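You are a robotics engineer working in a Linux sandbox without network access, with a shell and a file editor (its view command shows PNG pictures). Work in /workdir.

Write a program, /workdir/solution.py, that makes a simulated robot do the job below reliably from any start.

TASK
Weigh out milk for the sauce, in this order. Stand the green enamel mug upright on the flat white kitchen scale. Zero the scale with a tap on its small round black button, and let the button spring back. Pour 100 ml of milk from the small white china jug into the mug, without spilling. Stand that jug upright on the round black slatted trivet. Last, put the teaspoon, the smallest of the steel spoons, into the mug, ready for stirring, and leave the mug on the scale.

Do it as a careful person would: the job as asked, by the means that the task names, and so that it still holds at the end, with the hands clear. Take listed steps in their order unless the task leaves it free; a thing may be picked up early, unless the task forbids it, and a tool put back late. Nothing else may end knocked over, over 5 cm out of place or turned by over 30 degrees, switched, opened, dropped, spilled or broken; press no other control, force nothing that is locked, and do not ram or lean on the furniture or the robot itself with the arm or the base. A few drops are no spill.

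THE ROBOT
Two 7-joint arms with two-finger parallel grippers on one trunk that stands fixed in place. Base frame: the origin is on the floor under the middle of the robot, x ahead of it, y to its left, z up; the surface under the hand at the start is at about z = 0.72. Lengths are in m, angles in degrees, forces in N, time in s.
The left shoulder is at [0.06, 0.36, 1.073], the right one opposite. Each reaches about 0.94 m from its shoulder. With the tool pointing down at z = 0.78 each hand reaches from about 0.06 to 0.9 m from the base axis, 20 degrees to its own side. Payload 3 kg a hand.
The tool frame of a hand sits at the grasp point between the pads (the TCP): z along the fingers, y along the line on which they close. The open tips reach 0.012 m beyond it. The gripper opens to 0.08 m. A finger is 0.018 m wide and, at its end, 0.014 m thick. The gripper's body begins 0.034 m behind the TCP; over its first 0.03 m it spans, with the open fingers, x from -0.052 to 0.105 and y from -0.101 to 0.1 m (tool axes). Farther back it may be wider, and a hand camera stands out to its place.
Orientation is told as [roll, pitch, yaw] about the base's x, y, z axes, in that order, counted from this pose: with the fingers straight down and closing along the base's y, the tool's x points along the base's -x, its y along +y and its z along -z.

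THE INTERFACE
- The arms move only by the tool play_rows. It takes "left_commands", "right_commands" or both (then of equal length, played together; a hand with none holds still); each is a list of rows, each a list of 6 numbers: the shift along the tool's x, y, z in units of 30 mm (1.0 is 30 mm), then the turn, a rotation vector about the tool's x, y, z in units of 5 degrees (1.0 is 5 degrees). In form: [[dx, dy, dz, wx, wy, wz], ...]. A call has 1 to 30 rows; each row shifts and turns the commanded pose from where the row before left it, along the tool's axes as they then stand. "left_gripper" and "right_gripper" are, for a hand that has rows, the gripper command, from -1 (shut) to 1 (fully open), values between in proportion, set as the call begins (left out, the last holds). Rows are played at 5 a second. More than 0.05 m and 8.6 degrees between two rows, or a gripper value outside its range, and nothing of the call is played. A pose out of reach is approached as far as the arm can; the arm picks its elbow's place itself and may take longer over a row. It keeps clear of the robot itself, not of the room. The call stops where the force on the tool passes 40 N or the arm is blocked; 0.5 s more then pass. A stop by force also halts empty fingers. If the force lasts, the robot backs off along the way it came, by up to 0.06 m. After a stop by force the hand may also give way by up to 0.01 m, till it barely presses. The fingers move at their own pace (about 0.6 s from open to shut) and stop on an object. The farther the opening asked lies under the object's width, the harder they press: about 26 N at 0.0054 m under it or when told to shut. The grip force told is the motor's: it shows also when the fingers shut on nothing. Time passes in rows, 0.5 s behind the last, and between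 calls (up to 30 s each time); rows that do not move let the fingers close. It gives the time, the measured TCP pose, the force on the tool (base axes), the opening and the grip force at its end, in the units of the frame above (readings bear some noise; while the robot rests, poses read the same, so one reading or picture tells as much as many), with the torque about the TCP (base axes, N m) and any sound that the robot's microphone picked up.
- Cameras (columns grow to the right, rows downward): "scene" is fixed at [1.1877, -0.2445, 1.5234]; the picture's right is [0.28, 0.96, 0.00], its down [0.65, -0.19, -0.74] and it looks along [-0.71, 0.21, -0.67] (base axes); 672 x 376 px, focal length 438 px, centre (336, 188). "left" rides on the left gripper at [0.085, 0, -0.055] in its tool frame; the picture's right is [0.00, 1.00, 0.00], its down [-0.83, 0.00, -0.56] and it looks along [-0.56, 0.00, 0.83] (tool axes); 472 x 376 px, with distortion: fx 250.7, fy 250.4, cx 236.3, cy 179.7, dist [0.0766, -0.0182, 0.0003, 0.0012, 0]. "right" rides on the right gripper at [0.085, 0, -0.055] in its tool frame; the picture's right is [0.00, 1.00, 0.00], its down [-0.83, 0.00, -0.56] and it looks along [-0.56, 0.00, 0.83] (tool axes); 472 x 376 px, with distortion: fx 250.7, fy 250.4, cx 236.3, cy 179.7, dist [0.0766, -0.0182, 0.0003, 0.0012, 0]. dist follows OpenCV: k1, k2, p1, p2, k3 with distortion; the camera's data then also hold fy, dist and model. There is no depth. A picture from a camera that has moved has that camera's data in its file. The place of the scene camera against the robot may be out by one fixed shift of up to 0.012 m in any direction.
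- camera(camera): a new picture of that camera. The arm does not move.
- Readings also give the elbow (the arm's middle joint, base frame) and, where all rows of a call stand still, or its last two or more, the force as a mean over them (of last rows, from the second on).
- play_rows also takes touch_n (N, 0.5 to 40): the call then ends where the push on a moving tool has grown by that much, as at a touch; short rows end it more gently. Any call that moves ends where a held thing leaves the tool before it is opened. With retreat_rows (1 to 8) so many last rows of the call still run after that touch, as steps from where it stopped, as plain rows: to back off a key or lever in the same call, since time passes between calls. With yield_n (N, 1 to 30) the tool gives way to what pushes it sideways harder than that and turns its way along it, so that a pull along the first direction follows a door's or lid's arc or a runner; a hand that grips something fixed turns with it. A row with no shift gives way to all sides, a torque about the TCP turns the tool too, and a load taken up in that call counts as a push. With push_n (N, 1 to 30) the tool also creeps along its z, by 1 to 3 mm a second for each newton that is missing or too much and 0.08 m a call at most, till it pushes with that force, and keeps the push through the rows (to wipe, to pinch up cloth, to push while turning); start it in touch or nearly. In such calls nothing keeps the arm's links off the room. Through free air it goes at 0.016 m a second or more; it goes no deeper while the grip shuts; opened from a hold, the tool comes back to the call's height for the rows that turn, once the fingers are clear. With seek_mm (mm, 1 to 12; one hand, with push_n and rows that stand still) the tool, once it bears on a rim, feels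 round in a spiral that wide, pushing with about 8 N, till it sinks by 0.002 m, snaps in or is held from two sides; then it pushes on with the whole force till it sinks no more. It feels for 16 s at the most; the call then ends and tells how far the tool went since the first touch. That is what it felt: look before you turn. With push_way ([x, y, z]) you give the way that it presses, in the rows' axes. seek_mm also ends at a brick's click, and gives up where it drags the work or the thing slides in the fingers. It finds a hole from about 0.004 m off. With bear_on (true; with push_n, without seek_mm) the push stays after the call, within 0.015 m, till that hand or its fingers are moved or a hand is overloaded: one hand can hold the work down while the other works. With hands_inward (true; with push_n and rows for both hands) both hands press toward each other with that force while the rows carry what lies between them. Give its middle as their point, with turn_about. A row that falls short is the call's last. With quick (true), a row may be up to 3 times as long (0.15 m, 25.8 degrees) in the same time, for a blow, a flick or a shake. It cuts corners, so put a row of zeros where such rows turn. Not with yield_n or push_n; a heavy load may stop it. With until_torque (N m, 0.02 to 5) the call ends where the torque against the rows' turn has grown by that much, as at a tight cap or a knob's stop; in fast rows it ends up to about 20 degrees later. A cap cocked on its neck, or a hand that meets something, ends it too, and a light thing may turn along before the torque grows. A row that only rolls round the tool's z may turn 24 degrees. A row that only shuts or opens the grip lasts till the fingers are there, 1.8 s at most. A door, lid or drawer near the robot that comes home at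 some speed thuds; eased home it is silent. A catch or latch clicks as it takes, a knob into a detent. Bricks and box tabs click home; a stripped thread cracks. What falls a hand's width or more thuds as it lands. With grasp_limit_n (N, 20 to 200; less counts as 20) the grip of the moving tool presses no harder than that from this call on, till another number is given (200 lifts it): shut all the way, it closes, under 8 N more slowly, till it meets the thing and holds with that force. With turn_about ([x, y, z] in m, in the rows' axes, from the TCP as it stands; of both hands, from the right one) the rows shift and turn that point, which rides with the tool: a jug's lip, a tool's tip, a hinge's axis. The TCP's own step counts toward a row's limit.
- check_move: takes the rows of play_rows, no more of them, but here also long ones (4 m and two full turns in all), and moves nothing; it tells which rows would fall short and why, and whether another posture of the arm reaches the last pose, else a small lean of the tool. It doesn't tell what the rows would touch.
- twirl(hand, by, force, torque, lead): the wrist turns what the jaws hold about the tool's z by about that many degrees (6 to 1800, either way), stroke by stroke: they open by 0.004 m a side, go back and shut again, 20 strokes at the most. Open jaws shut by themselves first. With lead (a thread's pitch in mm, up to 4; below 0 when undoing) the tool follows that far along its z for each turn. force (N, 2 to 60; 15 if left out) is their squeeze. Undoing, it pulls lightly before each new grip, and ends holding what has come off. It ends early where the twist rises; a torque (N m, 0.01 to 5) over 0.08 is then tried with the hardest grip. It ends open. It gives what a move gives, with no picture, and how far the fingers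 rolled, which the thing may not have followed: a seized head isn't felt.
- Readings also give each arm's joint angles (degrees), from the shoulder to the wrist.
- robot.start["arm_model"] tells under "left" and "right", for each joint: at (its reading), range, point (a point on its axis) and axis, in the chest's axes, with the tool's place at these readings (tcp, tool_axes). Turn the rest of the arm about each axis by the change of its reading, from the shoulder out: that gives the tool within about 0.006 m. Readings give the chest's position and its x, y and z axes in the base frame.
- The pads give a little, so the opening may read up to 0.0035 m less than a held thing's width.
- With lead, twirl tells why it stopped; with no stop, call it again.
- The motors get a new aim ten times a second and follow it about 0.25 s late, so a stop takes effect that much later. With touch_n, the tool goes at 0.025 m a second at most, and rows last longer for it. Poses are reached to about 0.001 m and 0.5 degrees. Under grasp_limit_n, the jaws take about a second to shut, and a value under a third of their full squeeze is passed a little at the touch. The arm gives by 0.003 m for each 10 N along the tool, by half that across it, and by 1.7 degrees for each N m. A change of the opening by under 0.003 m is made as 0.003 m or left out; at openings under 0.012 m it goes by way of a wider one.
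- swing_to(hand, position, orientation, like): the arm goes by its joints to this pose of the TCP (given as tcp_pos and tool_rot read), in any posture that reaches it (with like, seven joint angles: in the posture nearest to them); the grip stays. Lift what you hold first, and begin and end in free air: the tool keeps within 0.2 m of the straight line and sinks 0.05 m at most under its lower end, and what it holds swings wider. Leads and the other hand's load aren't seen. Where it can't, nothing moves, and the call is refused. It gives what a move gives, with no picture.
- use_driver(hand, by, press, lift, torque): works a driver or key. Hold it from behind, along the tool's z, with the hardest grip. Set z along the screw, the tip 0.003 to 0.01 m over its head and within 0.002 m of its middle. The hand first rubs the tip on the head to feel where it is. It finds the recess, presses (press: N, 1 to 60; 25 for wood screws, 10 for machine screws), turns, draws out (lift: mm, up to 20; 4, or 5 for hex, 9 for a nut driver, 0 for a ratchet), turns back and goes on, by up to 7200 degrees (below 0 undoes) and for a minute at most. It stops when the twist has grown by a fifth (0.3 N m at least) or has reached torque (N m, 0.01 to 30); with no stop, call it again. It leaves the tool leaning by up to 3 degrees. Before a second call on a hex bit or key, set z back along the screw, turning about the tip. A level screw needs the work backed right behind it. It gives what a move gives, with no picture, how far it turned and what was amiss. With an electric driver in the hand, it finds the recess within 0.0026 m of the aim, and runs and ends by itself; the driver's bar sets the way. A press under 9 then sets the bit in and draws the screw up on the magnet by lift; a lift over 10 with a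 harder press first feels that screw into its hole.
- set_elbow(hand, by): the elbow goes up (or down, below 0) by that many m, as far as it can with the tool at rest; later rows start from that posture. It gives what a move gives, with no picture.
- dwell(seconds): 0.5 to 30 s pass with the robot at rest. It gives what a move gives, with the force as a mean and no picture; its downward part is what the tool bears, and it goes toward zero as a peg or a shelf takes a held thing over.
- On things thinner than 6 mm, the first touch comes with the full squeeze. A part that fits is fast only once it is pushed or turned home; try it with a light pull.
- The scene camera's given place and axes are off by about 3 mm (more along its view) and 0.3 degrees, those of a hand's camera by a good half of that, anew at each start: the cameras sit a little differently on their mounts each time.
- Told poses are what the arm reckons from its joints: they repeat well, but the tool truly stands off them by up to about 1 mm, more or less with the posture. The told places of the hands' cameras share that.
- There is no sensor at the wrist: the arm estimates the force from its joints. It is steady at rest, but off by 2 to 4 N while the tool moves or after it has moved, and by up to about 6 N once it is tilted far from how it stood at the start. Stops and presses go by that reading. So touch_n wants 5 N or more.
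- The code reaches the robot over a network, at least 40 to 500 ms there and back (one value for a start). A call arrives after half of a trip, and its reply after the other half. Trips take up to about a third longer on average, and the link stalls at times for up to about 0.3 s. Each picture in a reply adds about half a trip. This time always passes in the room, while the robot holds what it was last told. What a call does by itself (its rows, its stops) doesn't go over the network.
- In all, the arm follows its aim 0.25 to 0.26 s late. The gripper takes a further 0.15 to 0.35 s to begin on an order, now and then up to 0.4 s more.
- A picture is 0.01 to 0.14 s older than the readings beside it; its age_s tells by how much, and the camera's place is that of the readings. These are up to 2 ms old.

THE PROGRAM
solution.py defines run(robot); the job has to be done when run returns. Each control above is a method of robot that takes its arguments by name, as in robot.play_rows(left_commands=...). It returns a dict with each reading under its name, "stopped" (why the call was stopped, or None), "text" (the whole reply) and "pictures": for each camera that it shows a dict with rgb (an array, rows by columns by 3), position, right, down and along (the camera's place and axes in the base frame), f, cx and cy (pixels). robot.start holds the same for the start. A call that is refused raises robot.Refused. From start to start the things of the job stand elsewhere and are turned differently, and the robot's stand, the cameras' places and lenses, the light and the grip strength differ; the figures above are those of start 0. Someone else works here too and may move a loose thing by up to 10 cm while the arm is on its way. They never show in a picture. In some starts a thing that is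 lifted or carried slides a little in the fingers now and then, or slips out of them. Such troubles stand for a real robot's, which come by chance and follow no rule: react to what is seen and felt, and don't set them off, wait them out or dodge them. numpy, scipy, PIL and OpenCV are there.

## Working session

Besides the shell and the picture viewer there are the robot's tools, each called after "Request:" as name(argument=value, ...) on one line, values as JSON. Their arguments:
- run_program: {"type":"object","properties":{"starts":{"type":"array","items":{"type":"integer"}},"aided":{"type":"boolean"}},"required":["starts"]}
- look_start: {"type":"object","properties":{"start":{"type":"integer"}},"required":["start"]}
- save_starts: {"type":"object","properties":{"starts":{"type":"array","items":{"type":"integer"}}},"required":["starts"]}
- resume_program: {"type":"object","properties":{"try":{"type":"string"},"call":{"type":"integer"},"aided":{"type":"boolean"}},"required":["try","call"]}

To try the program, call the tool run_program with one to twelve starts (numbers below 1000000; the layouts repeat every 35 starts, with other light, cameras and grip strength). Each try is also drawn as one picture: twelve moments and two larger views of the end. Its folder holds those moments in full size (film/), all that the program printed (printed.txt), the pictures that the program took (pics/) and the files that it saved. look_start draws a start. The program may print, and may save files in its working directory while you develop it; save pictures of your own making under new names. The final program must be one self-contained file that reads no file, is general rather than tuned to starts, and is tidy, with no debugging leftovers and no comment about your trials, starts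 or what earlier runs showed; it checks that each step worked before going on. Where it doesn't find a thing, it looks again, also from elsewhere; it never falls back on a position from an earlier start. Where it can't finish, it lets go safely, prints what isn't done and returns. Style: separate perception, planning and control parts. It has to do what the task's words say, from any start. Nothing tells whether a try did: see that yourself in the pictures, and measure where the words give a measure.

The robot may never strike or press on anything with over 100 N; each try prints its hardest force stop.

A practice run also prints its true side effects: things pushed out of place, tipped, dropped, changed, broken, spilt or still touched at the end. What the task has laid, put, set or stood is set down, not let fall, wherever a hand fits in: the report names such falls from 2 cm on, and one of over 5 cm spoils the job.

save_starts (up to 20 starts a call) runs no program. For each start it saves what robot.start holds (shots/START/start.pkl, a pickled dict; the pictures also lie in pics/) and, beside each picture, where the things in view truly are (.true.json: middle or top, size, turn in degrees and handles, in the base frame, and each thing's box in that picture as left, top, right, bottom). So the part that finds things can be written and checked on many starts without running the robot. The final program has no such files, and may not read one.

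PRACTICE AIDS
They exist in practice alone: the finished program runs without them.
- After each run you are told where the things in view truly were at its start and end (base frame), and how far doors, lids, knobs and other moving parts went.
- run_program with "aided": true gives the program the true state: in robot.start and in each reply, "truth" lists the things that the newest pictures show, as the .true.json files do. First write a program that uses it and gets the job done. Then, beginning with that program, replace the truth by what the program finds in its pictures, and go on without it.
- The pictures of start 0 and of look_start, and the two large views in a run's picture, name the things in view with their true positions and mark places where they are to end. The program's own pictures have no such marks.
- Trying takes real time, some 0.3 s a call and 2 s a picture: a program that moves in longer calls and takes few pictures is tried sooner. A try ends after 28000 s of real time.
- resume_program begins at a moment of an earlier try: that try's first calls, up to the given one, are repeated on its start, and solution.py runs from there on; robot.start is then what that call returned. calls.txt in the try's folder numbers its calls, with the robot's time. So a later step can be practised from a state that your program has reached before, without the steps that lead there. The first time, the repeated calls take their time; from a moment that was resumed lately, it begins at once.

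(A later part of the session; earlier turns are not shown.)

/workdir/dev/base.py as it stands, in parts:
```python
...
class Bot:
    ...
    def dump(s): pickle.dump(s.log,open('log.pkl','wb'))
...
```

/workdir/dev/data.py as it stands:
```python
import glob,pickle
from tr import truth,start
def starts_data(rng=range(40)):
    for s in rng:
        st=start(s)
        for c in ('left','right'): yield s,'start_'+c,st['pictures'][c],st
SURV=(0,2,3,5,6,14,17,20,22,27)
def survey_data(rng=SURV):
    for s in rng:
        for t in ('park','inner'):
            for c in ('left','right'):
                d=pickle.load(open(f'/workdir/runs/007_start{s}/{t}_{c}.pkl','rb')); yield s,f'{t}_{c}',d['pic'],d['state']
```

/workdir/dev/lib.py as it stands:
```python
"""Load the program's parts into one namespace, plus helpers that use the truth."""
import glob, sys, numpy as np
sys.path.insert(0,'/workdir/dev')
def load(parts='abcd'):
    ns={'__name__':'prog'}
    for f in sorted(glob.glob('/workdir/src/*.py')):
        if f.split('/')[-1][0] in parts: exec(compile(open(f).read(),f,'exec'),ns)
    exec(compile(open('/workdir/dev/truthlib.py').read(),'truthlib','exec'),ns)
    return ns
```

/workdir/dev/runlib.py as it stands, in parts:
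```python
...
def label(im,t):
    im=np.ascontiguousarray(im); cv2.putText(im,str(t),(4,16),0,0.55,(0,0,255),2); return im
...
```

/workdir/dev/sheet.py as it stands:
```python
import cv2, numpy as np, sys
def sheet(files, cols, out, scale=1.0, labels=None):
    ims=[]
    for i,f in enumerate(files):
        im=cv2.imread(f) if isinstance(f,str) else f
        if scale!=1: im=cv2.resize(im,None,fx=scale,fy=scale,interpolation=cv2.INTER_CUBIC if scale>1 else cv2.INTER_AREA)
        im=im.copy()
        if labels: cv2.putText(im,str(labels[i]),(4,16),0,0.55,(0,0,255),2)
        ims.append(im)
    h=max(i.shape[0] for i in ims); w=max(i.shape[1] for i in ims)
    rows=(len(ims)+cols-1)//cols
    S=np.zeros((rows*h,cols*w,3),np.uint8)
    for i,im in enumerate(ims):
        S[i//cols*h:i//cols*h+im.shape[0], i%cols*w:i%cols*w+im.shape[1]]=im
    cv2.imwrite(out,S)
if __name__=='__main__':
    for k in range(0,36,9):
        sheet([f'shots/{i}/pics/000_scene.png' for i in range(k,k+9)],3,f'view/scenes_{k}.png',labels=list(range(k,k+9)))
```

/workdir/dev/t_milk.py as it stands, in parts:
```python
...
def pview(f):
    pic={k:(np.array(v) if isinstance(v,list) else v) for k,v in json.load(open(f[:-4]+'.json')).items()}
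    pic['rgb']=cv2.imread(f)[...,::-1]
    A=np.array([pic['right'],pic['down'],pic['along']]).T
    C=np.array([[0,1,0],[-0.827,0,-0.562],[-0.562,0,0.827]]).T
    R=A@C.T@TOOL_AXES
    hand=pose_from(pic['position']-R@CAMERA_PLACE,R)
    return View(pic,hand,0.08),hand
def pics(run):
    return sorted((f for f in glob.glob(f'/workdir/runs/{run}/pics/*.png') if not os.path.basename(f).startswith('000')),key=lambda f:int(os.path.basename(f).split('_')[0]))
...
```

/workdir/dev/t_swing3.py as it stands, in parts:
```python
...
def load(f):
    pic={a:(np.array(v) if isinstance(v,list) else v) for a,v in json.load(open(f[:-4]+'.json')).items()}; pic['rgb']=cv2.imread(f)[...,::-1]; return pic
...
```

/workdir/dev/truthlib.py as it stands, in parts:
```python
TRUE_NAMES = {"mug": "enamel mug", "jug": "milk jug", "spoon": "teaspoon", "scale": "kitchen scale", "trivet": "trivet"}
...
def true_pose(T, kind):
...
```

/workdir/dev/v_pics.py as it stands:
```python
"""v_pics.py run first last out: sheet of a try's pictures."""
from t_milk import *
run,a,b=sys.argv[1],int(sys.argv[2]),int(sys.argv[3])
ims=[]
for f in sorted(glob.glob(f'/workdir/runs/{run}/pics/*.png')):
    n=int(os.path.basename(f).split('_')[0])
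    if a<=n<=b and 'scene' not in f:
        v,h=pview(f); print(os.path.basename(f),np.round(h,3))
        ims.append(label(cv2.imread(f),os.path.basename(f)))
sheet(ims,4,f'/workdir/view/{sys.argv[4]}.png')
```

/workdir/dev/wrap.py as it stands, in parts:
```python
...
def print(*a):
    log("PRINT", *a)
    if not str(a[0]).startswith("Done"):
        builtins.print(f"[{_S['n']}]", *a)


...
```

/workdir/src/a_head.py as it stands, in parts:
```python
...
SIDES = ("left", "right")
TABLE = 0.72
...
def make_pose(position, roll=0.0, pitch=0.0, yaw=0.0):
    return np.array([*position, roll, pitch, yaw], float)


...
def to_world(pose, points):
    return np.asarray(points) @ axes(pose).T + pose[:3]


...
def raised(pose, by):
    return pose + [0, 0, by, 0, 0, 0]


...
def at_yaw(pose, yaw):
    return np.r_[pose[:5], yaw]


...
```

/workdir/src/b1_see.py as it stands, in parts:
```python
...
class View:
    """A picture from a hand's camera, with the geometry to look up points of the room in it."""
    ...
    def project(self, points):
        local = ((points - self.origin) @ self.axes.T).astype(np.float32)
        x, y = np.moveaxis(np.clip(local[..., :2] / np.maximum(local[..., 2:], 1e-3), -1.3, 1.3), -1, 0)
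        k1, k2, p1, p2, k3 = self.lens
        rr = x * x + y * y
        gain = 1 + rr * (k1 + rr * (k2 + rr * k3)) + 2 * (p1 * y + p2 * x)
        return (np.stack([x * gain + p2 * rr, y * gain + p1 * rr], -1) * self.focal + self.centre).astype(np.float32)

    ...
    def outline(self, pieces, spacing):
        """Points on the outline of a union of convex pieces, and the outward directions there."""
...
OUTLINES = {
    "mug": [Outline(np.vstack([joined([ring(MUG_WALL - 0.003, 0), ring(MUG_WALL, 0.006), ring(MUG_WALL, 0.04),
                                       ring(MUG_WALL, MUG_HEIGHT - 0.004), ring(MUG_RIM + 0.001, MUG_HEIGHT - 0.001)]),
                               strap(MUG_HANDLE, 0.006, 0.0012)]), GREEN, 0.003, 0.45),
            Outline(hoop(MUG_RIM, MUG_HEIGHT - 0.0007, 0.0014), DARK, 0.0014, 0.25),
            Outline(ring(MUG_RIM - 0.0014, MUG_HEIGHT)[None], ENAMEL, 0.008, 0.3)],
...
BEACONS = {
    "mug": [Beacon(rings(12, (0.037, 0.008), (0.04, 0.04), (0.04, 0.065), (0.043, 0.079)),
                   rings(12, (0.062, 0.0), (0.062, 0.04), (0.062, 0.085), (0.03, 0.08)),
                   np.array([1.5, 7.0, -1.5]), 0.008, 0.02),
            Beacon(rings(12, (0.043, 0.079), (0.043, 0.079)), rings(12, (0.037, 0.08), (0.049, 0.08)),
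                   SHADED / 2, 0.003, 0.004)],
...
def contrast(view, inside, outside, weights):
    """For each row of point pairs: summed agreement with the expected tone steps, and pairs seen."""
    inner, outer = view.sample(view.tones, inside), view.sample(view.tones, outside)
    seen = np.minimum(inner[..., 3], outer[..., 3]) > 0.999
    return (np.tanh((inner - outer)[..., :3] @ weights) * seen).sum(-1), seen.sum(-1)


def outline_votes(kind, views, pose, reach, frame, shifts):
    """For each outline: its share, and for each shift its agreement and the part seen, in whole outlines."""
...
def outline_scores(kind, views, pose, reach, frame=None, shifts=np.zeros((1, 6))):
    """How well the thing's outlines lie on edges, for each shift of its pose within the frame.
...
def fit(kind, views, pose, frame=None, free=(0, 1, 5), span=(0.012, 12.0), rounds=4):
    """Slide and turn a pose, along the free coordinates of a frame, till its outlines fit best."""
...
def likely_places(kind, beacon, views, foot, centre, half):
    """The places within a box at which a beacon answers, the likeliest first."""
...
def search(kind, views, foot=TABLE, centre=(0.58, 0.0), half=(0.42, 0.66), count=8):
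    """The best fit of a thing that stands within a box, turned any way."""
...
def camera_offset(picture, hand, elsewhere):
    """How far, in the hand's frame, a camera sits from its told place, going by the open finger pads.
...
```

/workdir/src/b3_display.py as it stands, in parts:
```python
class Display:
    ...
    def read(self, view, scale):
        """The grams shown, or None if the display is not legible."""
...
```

View /workdir/view/b.png

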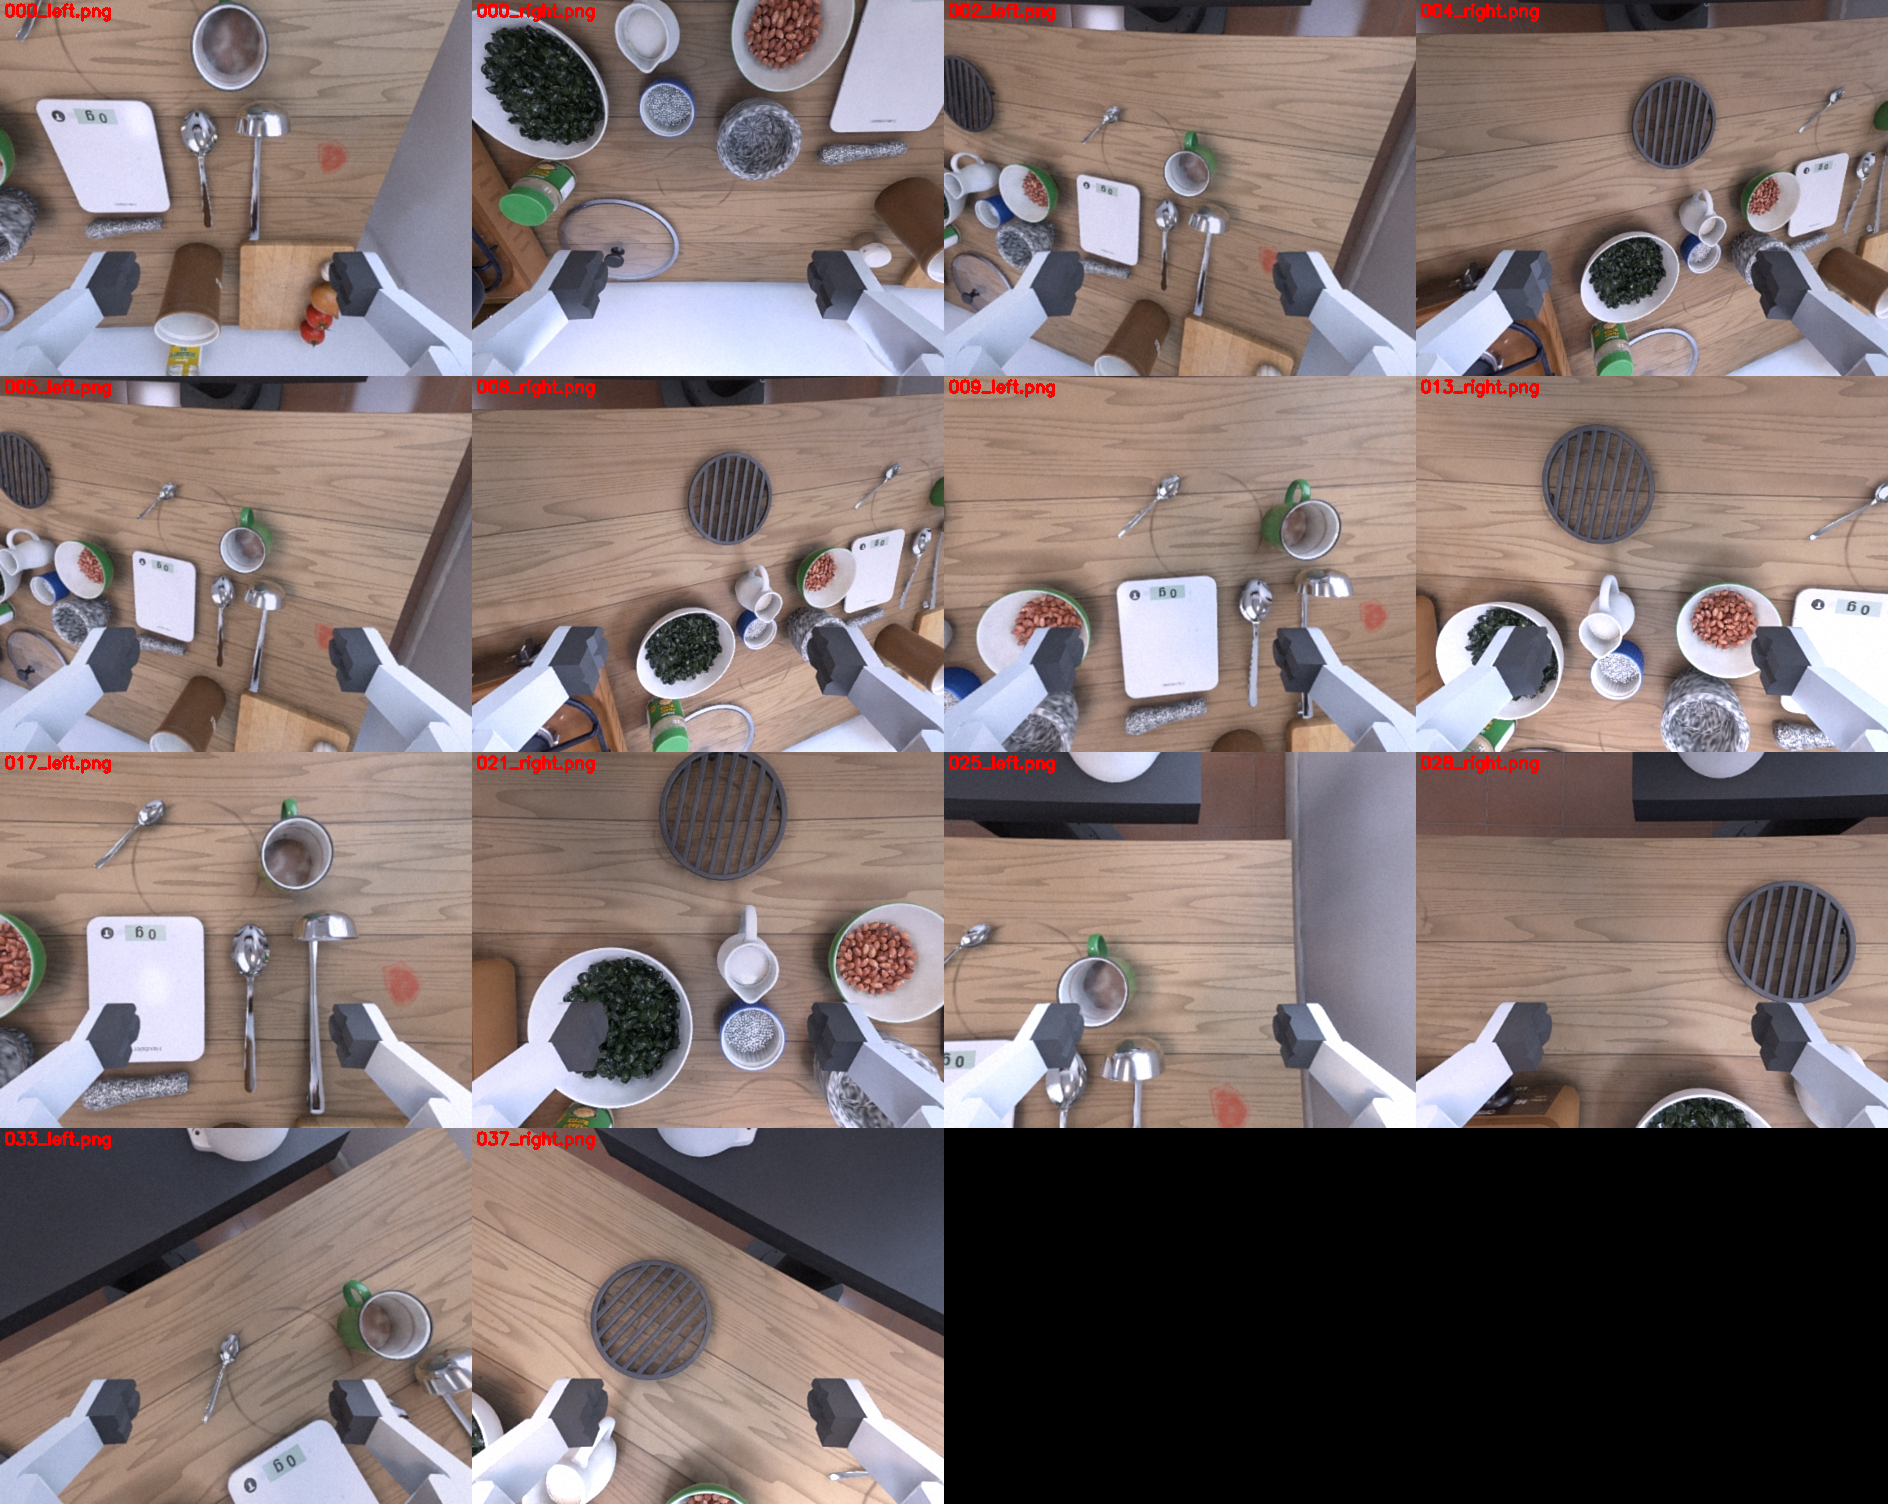

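```bash
cd /workdir/dev && OMP_NUM_THREADS=1 python v_pics.py 045_start1032 192 300 b; cat runlib.py; cat > t_1028.py <<'EOF'
from t_milk import *
run='045_start1028'
def raw(f):
    pic={k:(np.array(v) if isinstance(v,list) else v) for k,v in json.load(open(f[:-4]+'.json')).items()}
    pic['rgb']=cv2.imread(f)[...,::-1]; return pic
fs=[f for f in sorted(glob.glob(f'/workdir/runs/{run}/pics/*.png')) if 'scene' not in f]
off={}
for s,n in (('left','002'),('right','004')):
    f0=f'/workdir/runs/{run}/pics/000_{s}.png'
    off[s]=camera_offset(raw(f0),pview(f0)[1],raw(f'/workdir/runs/{run}/pics/{n}_{s}.png')); print(s,off[s])
views={os.path.basename(f):View(raw(f),pview(f)[1],0.08,off['left' if 'left' in f else 'right']) for f in fs if os.path.basename(f)[:3] not in('002','004')}
true=make_pose((0.424,0.352,TABLE),yaw=-84)
if __name__=='__main__':
    V=list(views.values())
    for yaw in (-174,-84,96,6):
        print(yaw,[round(float(outline_scores('mug',[v],at_yaw(true,yaw),0.002)[0]),2) for v in V])
    for b in BEACONS['mug']:
        print(likely_places('mug',b,V,TABLE,(0.58,0),(0.42,0.66))[:8].round(3))
    print(search('mug',V))
    for n,v in views.items():
        if 'left' in n:
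            s=fit('mug',[v],at_yaw(true,-174),span=(0.006,9))
            print(n,s,[ (round(float(a[0]/max(sn[0],.65)),2),round(float(sn[0]),2)) for _,a,sn in outline_votes('mug',[v],s.pose,0.002,s.pose,np.zeros((1,6)))])
EOF
OMP_NUM_THREADS=1 python t_1028.py
```

```text
198_left.png [  0.515   0.095   0.901  -0.018 -17.92   -1.119]
203_left.png [ 0.371  0.417  0.837 -0.338 30.093 -7.641]
205_left.png [ 0.371  0.417  0.772 -0.305 30.307 -7.132]
219_left.png [ 0.315 -0.001  0.834 -0.451 30.115 -0.195]
223_left.png [   0.272   -0.       0.836   -0.331   29.98  -179.832]
225_left.png [   0.273   -0.001    0.771   -0.298   29.947 -179.802]
233_left.png [   0.62     0.082    0.93    -0.102  -37.917 -139.651]
241_left.png [  0.552   0.166   0.901  -0.018 -17.818 -50.646]
245_left.png [  0.515   0.095   0.9     0.018 -17.797  -1.008]
250_left.png [  0.551   0.167   0.901   0.102 -17.903 -50.716]
255_right.png [  0.416  -0.509   0.938  -0.326  24.123 -22.682]
import pickle, sys, cv2, glob
from lib import load
_main=__name__=='__main__'; ns=load('abcd'); globals().update(ns)
from sheet import sheet
np.set_printoptions(precision=4,suppress=True,linewidth=220)
def metas(run):
    M=pickle.load(open(f'/workdir/runs/{run}/meta.pkl','rb'))
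    files=[f for f in sorted(glob.glob(f'/workdir/runs/{run}/pics/*.png'),key=lambda f:int(f.split('/')[-1].split('_')[0])) if not f.split('/')[-1].startswith('000')]
    files=files[len(files)-len(M):]
    for m,f in zip(M,files):
        assert m['side'] in f,(m['n'],f); m['file']=f
    return {m['n']:m for m in M}
def rview(run,m):
    rgb=cv2.imread(m['file'])[...,::-1]
    return View(dict(m['pic'],rgb=rgb),m['pose'],m['width'],offset_of(run,m['side']))
import functools
@functools.cache
def offset_of(run,side):
    m=next(m for m in metas(run).values() if m['side']==side and m['width']>0.0795)
    first=glob.glob(f'/workdir/runs/{run}/pics/000_{side}.png')[0]
    return camera_offset(dict(m['pic'],rgb=cv2.imread(m['file'])[...,::-1]),m['pose'],dict(rgb=cv2.imread(first)[...,::-1]))
def label(im,t):
    im=np.ascontiguousarray(im); cv2.putText(im,str(t),(4,16),0,0.55,(0,0,255),2); return im
def warp(view,scale,res=0.0003):
    u,v=np.meshgrid(np.arange(-0.036,0.036,res),np.arange(-0.016,0.016,res))
    return view.sample(view.rgb,to_world(scale,SCALE_DISPLAY+np.dstack([-v,-u,0*u])))[...,::-1].astype(np.uint8)
if _main:
    ims=[]
    for a in sys.argv[2:]:
        run,nums=a.split(':'); M=metas(run)
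        for n in nums.split(','):
            kinds=n.lstrip('0123456789'); n=int(n[:len(n)-len(kinds)]); m=M[n]; v=rview(run,m); th=[]
            if 'h' in kinds and m['load']: th.append((m['load'][1],compose(m['pose'],invert(m['load'][3]))))
            for c,k in zip('mjsct',('mug','jug','spoon','scale','trivet')):
                if c in kinds: th.append((k,m['things'][k]))
            ims.append(label(drawn(v,th,1) if kinds else v.rgb[...,::-1].astype(np.uint8),f'{run[-7:]} {n}'))
    sheet(ims,int(sys.argv[1]),'/workdir/view/a.png')

import re
def states_from_log(run):
    out={}; cur={}
    for l in open(f'/workdir/runs/{run}/log.txt'):
        m=re.match(r'\[ *(\d+) +[\d.]+\] (play_rows|swing_to) (left|right) .*-> (\[[^\]]*\]).* q (\[[^\]]*\])',l)
        if m: cur[m[3]]=(np.array(eval(m[4])),np.radians(eval(m[5])))
        m=re.match(r'\[ *(\d+) ',l)
        if m: out[int(m[1])]=dict(cur)
    return out
_st=pickle.load(open('/workdir/shots/0/start.pkl','rb'))
ARMS={s:Arm(_st['arm_model'][s],np.array(_st['chest position']),np.array(_st['chest axes'])) for s in SIDES}
def masked(run,m,S):
    v=rview(run,m); o=other_side(m['side']); S=S[m['n']]
    v.hide({m['load'][1]:compose(S[m['load'][0]][0],invert(m['load'][3]))} if m['load'] else {},
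           zip(ARMS[o].spheres(S[o][1][None])[0],ARM_RADII) if o in S else ())
    return v

def scene_at(run,n):
    """Planner and Scene as they stood at call n (carver from the survey's pictures)."""
    M=metas(run); ks=list(M); first=next(k for k in ks if len(M[k]['things'])==5)
    sc=Scene(); sc.missing=[]
    sc.carver=Carver(first_views(run)+[rview(run,M[k]) for k in ks if 4<k<first],M[first]['things'])
    L=open(f'/workdir/runs/{run}/log.txt').read(); S=states_from_log(run)
    weighs={int(a) for a in re.findall(r'\[ *(\d+) +[\d.]+\] +SEE scale',L)}&{int(a) for a in re.findall(r'\[ *(\d+) +[\d.]+\] +READ',L)}
    for k in sorted(weighs):
        if k<n: sc.carver.add(masked(run,M[k],S),M[k]['things'])
    sc.things.update(M[min(k for k in ks if k>=n)]['things'] if n<=ks[-1] else M[ks[-1]]['things'])
    return Planner(_st),sc,M
def show_relief(r,paths=(),name='/workdir/view/a.png'):
    im=cv2.applyColorMap(np.clip((r.heights-TABLE)*2200,0,255).astype(np.uint8),cv2.COLORMAP_VIRIDIS); im[~r.clear&(r.heights<=TABLE)]=90
    im=cv2.resize(im,None,fx=3,fy=3,interpolation=cv2.INTER_NEAREST)
    for p in paths:
        for q in p:
            i,j=Relief.cells(q); cv2.circle(im,(int(j*3),int(i*3)),3,(0,0,255),-1)
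    im=np.ascontiguousarray(im[::-1,::-1])
    return im

import json
def first_views(run):
    out=[]
    for side in SIDES:
        j=json.load(open(f'/workdir/runs/{run}/pics/000_{side}.json')); rgb=cv2.imread(f'/workdir/runs/{run}/pics/000_{side}.png')[...,::-1]
        m=next(m for m in metas(run).values() if m['side']==side); pic=dict(m['pic'],rgb=rgb,**{k:np.array(j[k]) for k in ('position','right','down','along')})
        A=lambda p:np.array([p[k] for k in ('right','down','along')],float).T
        R=A(pic)@np.linalg.inv(A(m['pic'])); hand=pose_from(pic['position']+R@(m['pose'][:3]-m['pic']['position']),R@axes(m['pose']))
        out.append(View(pic,hand,0.08,offset_of(run,side)))
    return out
def survey_views(run,n=12):
    M=metas(run); return first_views(run)+[rview(run,M[k]) for k in M if 4<k<=n]
left [-0.002   0.0008  0.0013]
right [ 0.0031  0.0003 -0.0023]
-174 [0.0, 0.0, 0.07, 0.05, 0.08, 0.0, 0.01, 0.0, 0.07, 0.0, 0.04, 0.0]
-84 [0.0, 0.0, 0.06, 0.07, 0.04, 0.0, 0.02, 0.0, 0.05, 0.0, 0.01, 0.0]
96 [0.01, 0.0, 0.05, 0.07, 0.06, 0.0, 0.02, 0.0, 0.05, 0.0, 0.02, 0.0]
6 [0.0, 0.0, 0.06, 0.06, 0.05, 0.0, 0.03, 0.0, 0.05, 0.0, 0.02, 0.0]
[[ 0.648 -0.372  0.72 ]
 [ 0.688 -0.38   0.72 ]
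 [ 0.16   0.444  0.72 ]
 [ 0.656 -0.428  0.72 ]
 [ 0.168 -0.34   0.72 ]
 [ 0.168  0.34   0.72 ]
 [ 0.168 -0.388  0.72 ]
 [ 0.16  -0.436  0.72 ]]
[[ 0.982 -0.651  0.72 ]
 [ 0.67  -0.39   0.72 ]
 [ 0.715 -0.624  0.72 ]
 [ 0.796 -0.627  0.72 ]
 [ 0.757 -0.624  0.72 ]
 [ 0.625 -0.378  0.72 ]
 [ 0.715 -0.645  0.72 ]
 [ 0.649 -0.354  0.72 ]]
Sighting(score=np.float64(0.15657497410367574), pose=array([   0.7141,   -0.3694,    0.72  ,    0.    ,   -0.    , -128.4832]))
000_left.png Sighting(score=np.float64(0.021259333849526437), pose=array([   0.4262,    0.3525,    0.72  ,    0.    ,   -0.    , -173.2672])) [(0.01, 0.57), (-0.01, 0.74), (0.07, 0.75)]
005_left.png Sighting(score=np.float64(0.22887502906895815), pose=array([   0.4338,    0.3513,    0.72  ,    0.    ,   -0.    , -174.3996])) [(0.28, 1.0), (-0.06, 1.0), (0.4, 1.0)]
009_left.png Sighting(score=np.float64(0.10615532050020555), pose=array([   0.4301,    0.3512,    0.72  ,    0.    ,   -0.    , -176.2872])) [(0.2, 1.0), (0.01, 1.0), (0.05, 1.0)]
017_left.png Sighting(score=np.float64(0.09235615395203858), pose=array([   0.4318,    0.3487,    0.72  ,    0.    ,   -0.    , -179.2132])) [(0.11, 1.0), (0.06, 1.0), (0.08, 1.0)]
025_left.png Sighting(score=np.float64(0.15665851242408113), pose=array([   0.4318,    0.3531,    0.72  ,    0.    ,   -0.    , -170.8178])) [(0.25, 0.86), (0.04, 0.83), (0.12, 0.85)]
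033_left.png Sighting(score=np.float64(0.1844893468473689), pose=array([   0.4335,    0.3534,    0.72  ,    0.    ,   -0.    , -172.0912])) [(0.25, 1.0), (-0.02, 1.0), (0.25, 1.0)]
```

View /workdir/view/b.png

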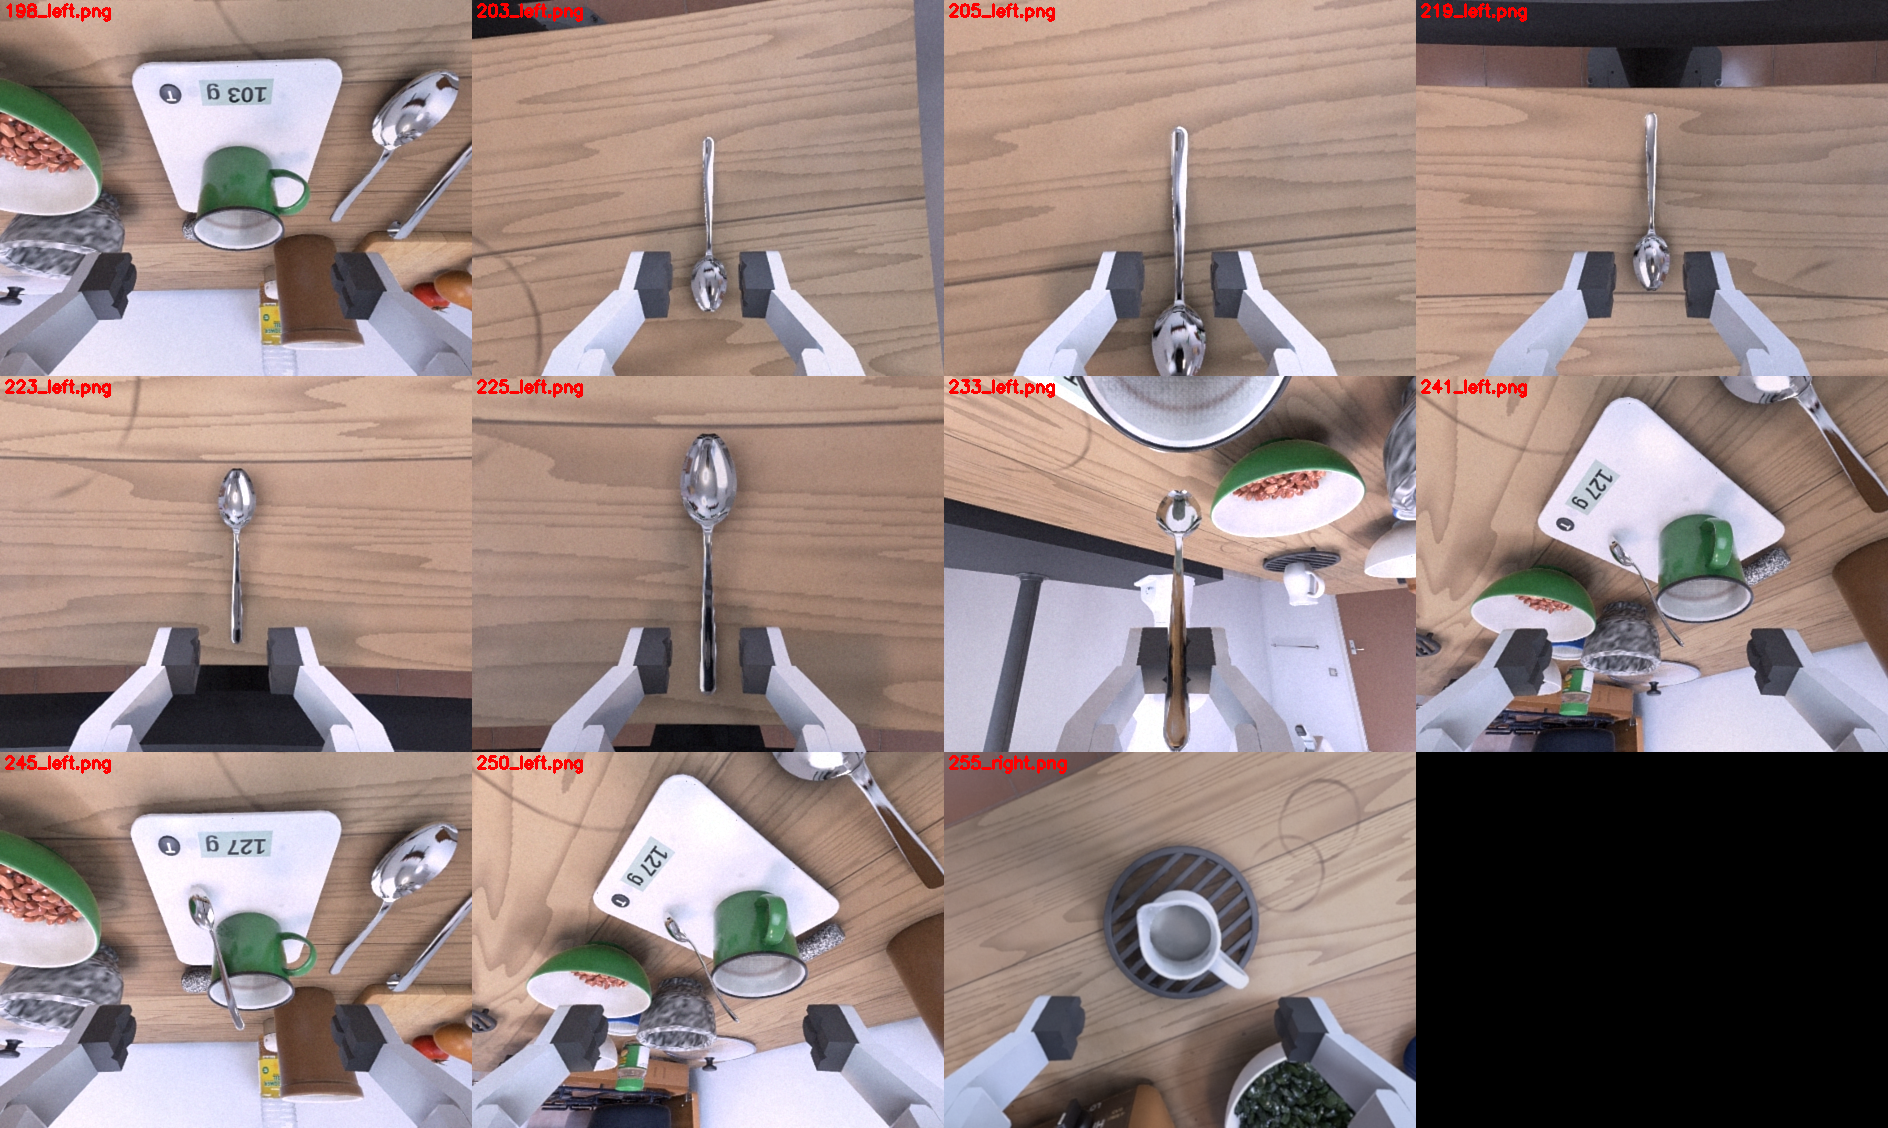

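```bash
cd /workdir/dev && grep -n "def drawn" -A16 lib.py sheet.py | head -40; cat > /tmp/v.py <<'EOF'
import sys; sys.path.insert(0,'/workdir/dev')
from t_1028 import *
ims=[]
for n in ('000_left.png','005_left.png','009_left.png','017_left.png','025_left.png','033_left.png'):
    v=views[n]; pose=at_yaw(true,-174)
    c=v.project(raised(pose,0.05)[None,:3])[0].astype(int); Z=4
    im=cv2.resize(v.rgb[...,::-1].astype(np.uint8),None,fx=Z,fy=Z,interpolation=cv2.INTER_CUBIC)
    for o in OUTLINES['mug'][:2]:
        for p in v.project(v.outline(to_world(pose,o.pieces),0.004)[0]): cv2.circle(im,tuple(((p+0.5)*Z).astype(int)),1,(0,0,255),-1)
    im=cv2.copyMakeBorder(im,300,300,300,300,0); x,y=c*Z+300
    ims.append(label(im[y-230:y+230,x-230:x+230],n))
sheet(ims,3,'/workdir/view/b.png')
EOF
OMP_NUM_THREADS=1 python /tmp/v.py
```

```text
left [-0.002   0.0008  0.0013]
right [ 0.0031  0.0003 -0.0023]
```

View /workdir/view/b.png

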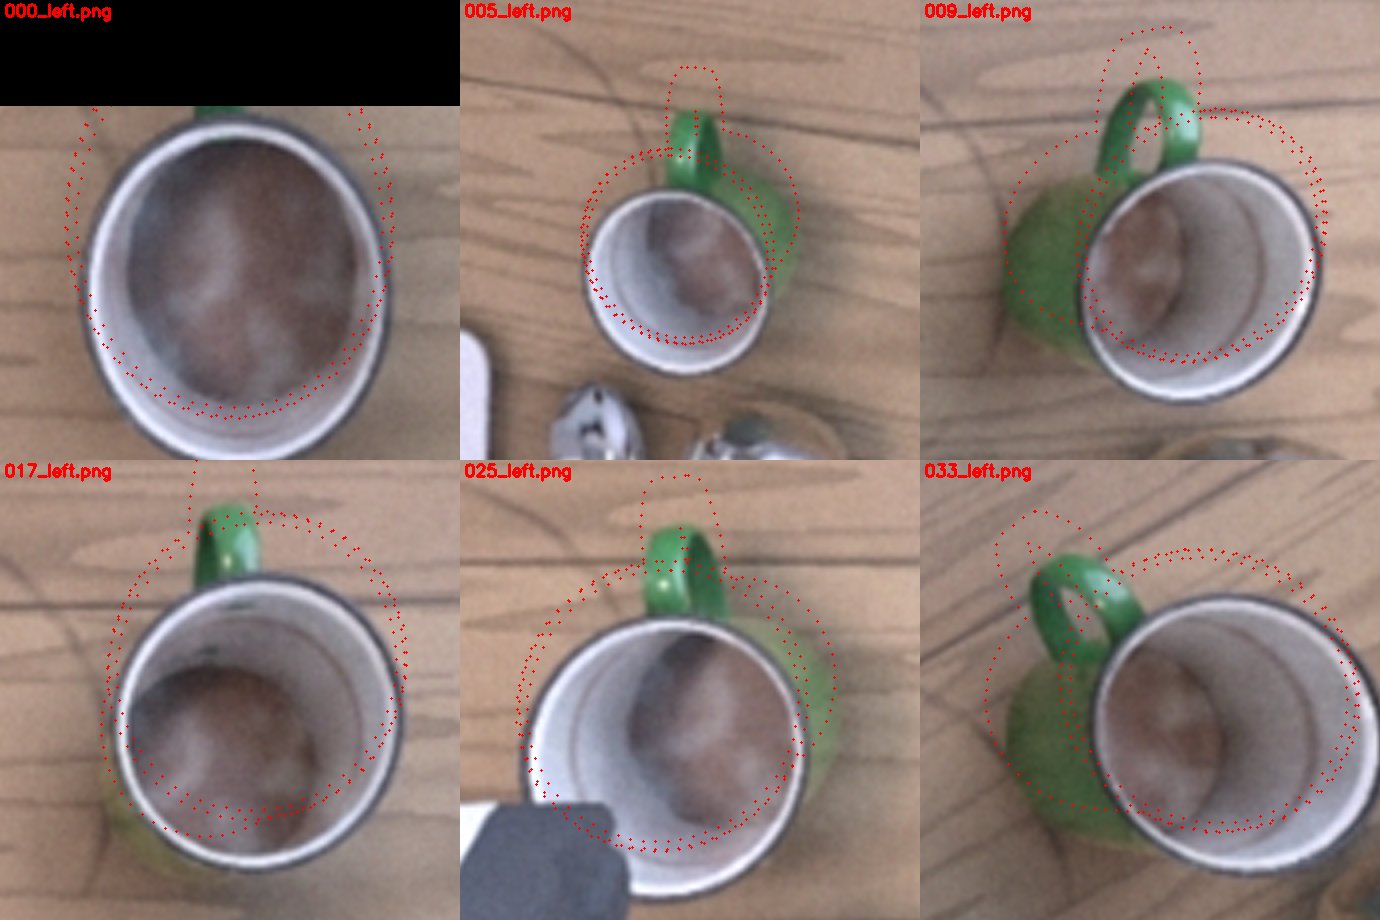

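```bash
cd /workdir/dev && sed -i 's/(0.424,0.352,TABLE)/(0.440,0.354,TABLE)/' t_1028.py && cat >> t_1028.py <<'EOF'
    for b in BEACONS['mug']:
        P=likely_places('mug',b,V,TABLE,(0.58,0),(0.42,0.66))
        d=np.hypot(*(P[:,:2]-true[:2]).T); print('rank',np.argmin(d),d.min(),len(P))
        for p in (P[0],P[3],P[np.argmin(d)]):
            r=[contrast(v,(p+b.inside)[None],(p+b.outside)[None],b.tone) for v in V]
            print(p, round(float(sum(a[0] for a,_ in r)/(sum(s[0] for _,s in r)+0.3*len(b.inside))),2), [f'{a[0]/max(1,s[0]):.2f}/{s[0]}' for a,s in r if s[0]])
EOF
OMP_NUM_THREADS=1 python t_1028.py; cat t_mugsurvey.py t_bea.py | head -70
```

```text
left [-0.002   0.0008  0.0013]
right [ 0.0031  0.0003 -0.0023]
-174 [0.45, 0.0, 0.45, 0.13, 0.48, 0.0, 0.34, 0.0, 0.58, 0.0, 0.36, 0.0]
-84 [0.44, 0.0, 0.38, 0.16, 0.33, 0.0, 0.22, 0.0, 0.44, 0.0, 0.24, 0.0]
96 [0.43, 0.0, 0.37, 0.17, 0.33, 0.0, 0.22, 0.0, 0.42, 0.0, 0.24, 0.0]
6 [0.44, 0.0, 0.39, 0.12, 0.33, 0.0, 0.23, 0.0, 0.44, 0.0, 0.25, 0.0]
[[ 0.648 -0.372  0.72 ]
 [ 0.688 -0.38   0.72 ]
 [ 0.16   0.444  0.72 ]
 [ 0.656 -0.428  0.72 ]
 [ 0.168 -0.34   0.72 ]
 [ 0.168  0.34   0.72 ]
 [ 0.168 -0.388  0.72 ]
 [ 0.16  -0.436  0.72 ]]
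[[ 0.982 -0.651  0.72 ]
 [ 0.67  -0.39   0.72 ]
 [ 0.715 -0.624  0.72 ]
 [ 0.796 -0.627  0.72 ]
 [ 0.757 -0.624  0.72 ]
 [ 0.625 -0.378  0.72 ]
 [ 0.715 -0.645  0.72 ]
 [ 0.649 -0.354  0.72 ]]
Sighting(score=np.float64(0.15657497410367574), pose=array([   0.7141,   -0.3694,    0.72  ,    0.    ,   -0.    , -128.4832]))
000_left.png Sighting(score=np.float64(0.46530041350355), pose=array([   0.44  ,    0.3536,    0.72  ,    0.    ,   -0.    , -173.4599])) [(0.06, 0.71), (0.77, 0.95), (0.82, 1.0)]
005_left.png Sighting(score=np.float64(0.46790691203710094), pose=array([   0.44  ,    0.3542,    0.72  ,    0.    ,   -0.    , -171.1438])) [(0.34, 1.0), (0.2, 1.0), (0.88, 1.0)]
009_left.png Sighting(score=np.float64(0.630633624845824), pose=array([   0.4401,    0.3519,    0.72  ,    0.    ,   -0.    , -176.1088])) [(0.54, 1.0), (0.61, 1.0), (0.79, 1.0)]
017_left.png Sighting(score=np.float64(0.5472054377432456), pose=array([   0.4408,    0.3522,    0.72  ,    0.    ,   -0.    , -175.6901])) [(0.32, 1.0), (0.7, 1.0), (0.76, 1.0)]
025_left.png Sighting(score=np.float64(0.5974468193542883), pose=array([   0.4396,    0.354 ,    0.72  ,    0.    ,   -0.    , -171.9804])) [(0.38, 0.85), (0.64, 0.8), (0.88, 0.8)]
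033_left.png Sighting(score=np.float64(0.6172022563543951), pose=array([   0.4397,    0.3514,    0.72  ,    0.    ,   -0.    , -176.0422])) [(0.46, 1.0), (0.65, 1.0), (0.82, 1.0)]
rank 9 0.009999999999999298 45
[ 0.648 -0.372  0.72 ] 0.3 ['0.35/48', '-0.06/18', '0.41/48', '-0.33/5', '0.38/40', '0.74/8', '0.07/2']
[ 0.656 -0.428  0.72 ] 0.28 ['0.34/44', '-0.08/6', '0.24/48', '0.81/7', '0.23/23', '0.97/4']
[0.432 0.348 0.72 ] 0.25 ['0.04/36', '0.33/48', '0.96/6', '0.36/48', '0.14/48', '0.21/40', '0.36/48']
rank 94 0.003162277660167364 277
[ 0.982 -0.651  0.72 ] 0.26 ['0.45/10']
[ 0.796 -0.627  0.72 ] 0.24 ['0.43/9']
[0.439 0.351 0.72 ] 0.13 ['-0.01/23', '0.03/24', '0.30/24', '0.12/24', '-0.08/20', '0.44/24']
from runlib import *
for d in sorted(sum([glob.glob(f'/workdir/runs/{p}*') for p in ('014','017','024','026')],[]))[int(sys.argv[1])::2]:
    run=d.split('/')[-1]; M=metas(run); L=open(d+'/log.txt').read()
    m=re.search(r'\[ *(\d+) +[\d.]+\] +SEE mug ([\d.]+) \[([^\]]*)\] err \[[^\]]*\] \[([^\]]*)\]',L)
    n=int(m[1]); p=np.array(m[3].split(),float); t=p[5]-float(m[4].split()[2])
    vs=[rview(run,M[k]) for k in M if k<=n]
    print(f'{wrap(with_handle(vs,p)[5]-t):.0f}({p[5]-t:.0f})',end=' ')
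print()
from runlib import *
from data import *
cases=[]
for run,nn in (('011_start13',(192,193,195,52,74)),('011_start24',(50,62,75,33)),('011_start9',(50,72))):
    M=metas(run)
    for n in nn: cases.append((f'{run[-2:]}:{n}',[rview(run,M[n])],true_pose(M[n]['truth'],'mug'),M[n]['things']['scale'][:2],(0.09,0.09)))
for s in SURV:
    V=[view_of(pic,st,tag.split('_')[1]) for _,tag,pic,st in list(starts_data([s]))+list(survey_data([s]))]
    cases.append((f'S{s}',V,true_pose(truth(s),'mug'),(0.58,0),(0.42,0.66)))
for run in ('011_start13','011_start24','011_start9','011_start0'):
    M=metas(run)
    for n in list(M)[4:6]:
        t=true_pose(M[n]['truth'],'mug'); cases.append((f'c{run[-2:]}:{n}',[rview(run,M[n])],t,t[:2]+0.05,(0.16,0.16)))
B=BEACONS['mug']
def mk(rings,outs,tone): return Beacon(0,np.vstack([ring(r,z,12) for r,z in rings]),np.vstack([ring(r,z,12) for r,z in outs]),np.array(tone),0.02)
O=[(0.062,0),(0.062,0.04),(0.062,0.085)]
for name,b in (('wall',mk([(0.037,0.008),(0.04,0.04),(0.04,0.065)],O,[1.5,7,-1.0])),
               ('wall2',mk([(0.037,0.008),(0.039,0.04),(0.04,0.07)],[(0.056,0),(0.056,0.04),(0.056,0.08)],[2,7,-1.5])),
               ('rim',mk([(0.037,0.008),(0.04,0.04),(0.04,0.065),(0.043,0.079)],O+[(0.03,0.08)],[1.5,7,-1.5])),
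               ('rim2',mk([(0.037,0.008),(0.04,0.04),(0.042,0.075)],[(0.058,0),(0.058,0.04),(0.058,0.08)],[2,7,-1.5]))):
    BEACONS['mug']=b; out=[]
    for tag,V,t,c,h in cases:
        P=beacons('mug',V,t[2],c,h,12); d=[flat_distance(p,t) for p in P]
        i=int(np.argmin(d)) if d else -1
        out.append(f'{tag}={i}/{1000*d[i]:.0f}' if d else f'{tag}=none')
    print(name,*out)
```

```bash
cd /workdir/dev && nproc && cat truthlib.py | head -40 && cat > surveys.py <<'EOF'
"""Survey views and true start poses of every saved try."""
from t_milk import *
from multiprocessing import Pool
exec(open('/workdir/dev/truthlib.py').read())
def raw(f):
    pic={k:(np.array(v) if isinstance(v,list) else v) for k,v in json.load(open(f[:-4]+'.json')).items()}
    pic['rgb']=cv2.imread(f)[...,::-1]; return pic
def layout_truth(start):
    T={}
    for f in glob.glob(f'/workdir/shots/{start%35}/**/*.true.json',recursive=True):
        L=json.load(open(f)); L=L if isinstance(L,list) else L.get('things',L)
        for t in L:
            if 'centre' in t or t['name'] not in T: T[t['name']]=t
    return T
def offsets(run):
    fs=pics(run); off={}
    for s in SIDES:
        f0=f'/workdir/runs/{run}/pics/000_{s}.png'; f1=next(f for f in fs if s in os.path.basename(f))
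        off[s]=camera_offset(raw(f0),pview(f0)[1],raw(f1))
    return off
def side_of(f): return 'left' if 'left' in os.path.basename(f) else 'right'
def survey(run,n=6):
    fs=[f'/workdir/runs/{run}/pics/000_{s}.png' for s in SIDES]+pics(run)[2:n]; off=offsets(run)
    return [View(raw(f),pview(f)[1],0.08,off[side_of(f)]) for f in fs]
def all_runs():
    seen={}
    for d in sorted(glob.glob('/workdir/runs/0*')):
        run=os.path.basename(d)
        if int(run[:3])<13 or len(pics(run))<6 or not os.path.exists(d+'/pics/000_left.png'): continue
        h=[pview(f)[1] for f in pics(run)[2:6]]
        if all(abs(abs(p[1])-y)<0.02 for p,y in zip(h,(0.45,0.45,0.14,0.14))): seen[int(run.split('start')[1])]=run
    return list(seen.values())
if __name__=='__main__':
    R=all_runs(); print(len(R)); json.dump(R,open('/tmp/runs.json','w'))
    T=layout_truth(1028); print({k:true_pose(T,k) for k in TRUE_NAMES if TRUE_NAMES[k] in T})
EOF
OMP_NUM_THREADS=1 python surveys.py
```

```text
2

TRUE_NAMES = {"mug": "enamel mug", "jug": "milk jug", "spoon": "teaspoon", "scale": "kitchen scale", "trivet": "trivet"}


CLUSTER = {"kitchen scale": (-0.018, 0, 0.17, 0.22, -90, 0.738), "ladle": (0.017, 0.255, 0.309, 0.082, 180, 0.807),
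           "groundnut bowl": (-0.068, -0.195, 0.15, 0.148, 180, 0.788), "mortar": (0.082, -0.22, 0.13, 0.127, 180, 0.81),
           "serving spoon": (0.017, 0.155, 0.268, 0.057, 180, 0.742), "salt dish": (0.042, -0.365, 0.09, 0.088, 180, 0.766),
           "pestle": (0.132, -0.015, 0.15, 0.04, 90, 0.759), "utensil crock": (0.257, 0.125, 0.11, 0.11, 0, 0.88),
           "bowl of boiled managu": (0.0, -0.55, 0.2, 0.2, 0, 0.8)}


def completed(T):
    T = dict(T)
    pan = T["kitchen scale pan"]["top"]
    for name, (dx, dy, a, b, yaw, top) in CLUSTER.items():
        T.setdefault(name, {"centre": [pan[0] + dx, pan[1] + dy, 0], "size": [a, b], "yaw": yaw, "foot_top_z": [TABLE, top]})
    return T


def true_pose(T, kind):
    t = T.get(TRUE_NAMES[kind])
    if t is None:
        return None
    yaw = t["yaw"]
    if kind == "trivet":
        c = t.get("centre", t.get("top"))
        return make_pose((c[0], c[1], TABLE))
    c, foot = np.array(t["centre"], float), t["foot_top_z"][0]
    if kind == "mug":
        c = c - 0.016 * heading(yaw)
    if kind == "jug":
        c, yaw = c - 0.0175 * heading(yaw), yaw + 180
    if kind == "scale":
        yaw += 90
    return make_pose((c[0], c[1], foot), yaw=wrap(yaw))


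def true_relief(T):
    relief = Relief(np.full(Relief.SHAPE, TABLE), np.zeros(Relief.SHAPE, bool))
    P = relief.places
118
{'mug': array([   0.4399,    0.3527,    0.72  ,    0.    ,    0.    , -174.    ]), 'jug': array([ 0.5775, -0.2313,  0.72  ,  0.    ,  0.    , -1.    ]), 'spoon': array([  0.396,   0.122,   0.72 ,   0.   ,   0.   , 130.   ]), 'scale': array([0.625, 0.145, 0.72 , 0.   , 0.   , 0.   ]), 'trivet': array([ 0.375, -0.261,  0.72 ,  0.   ,  0.   ,  0.   ])}
```

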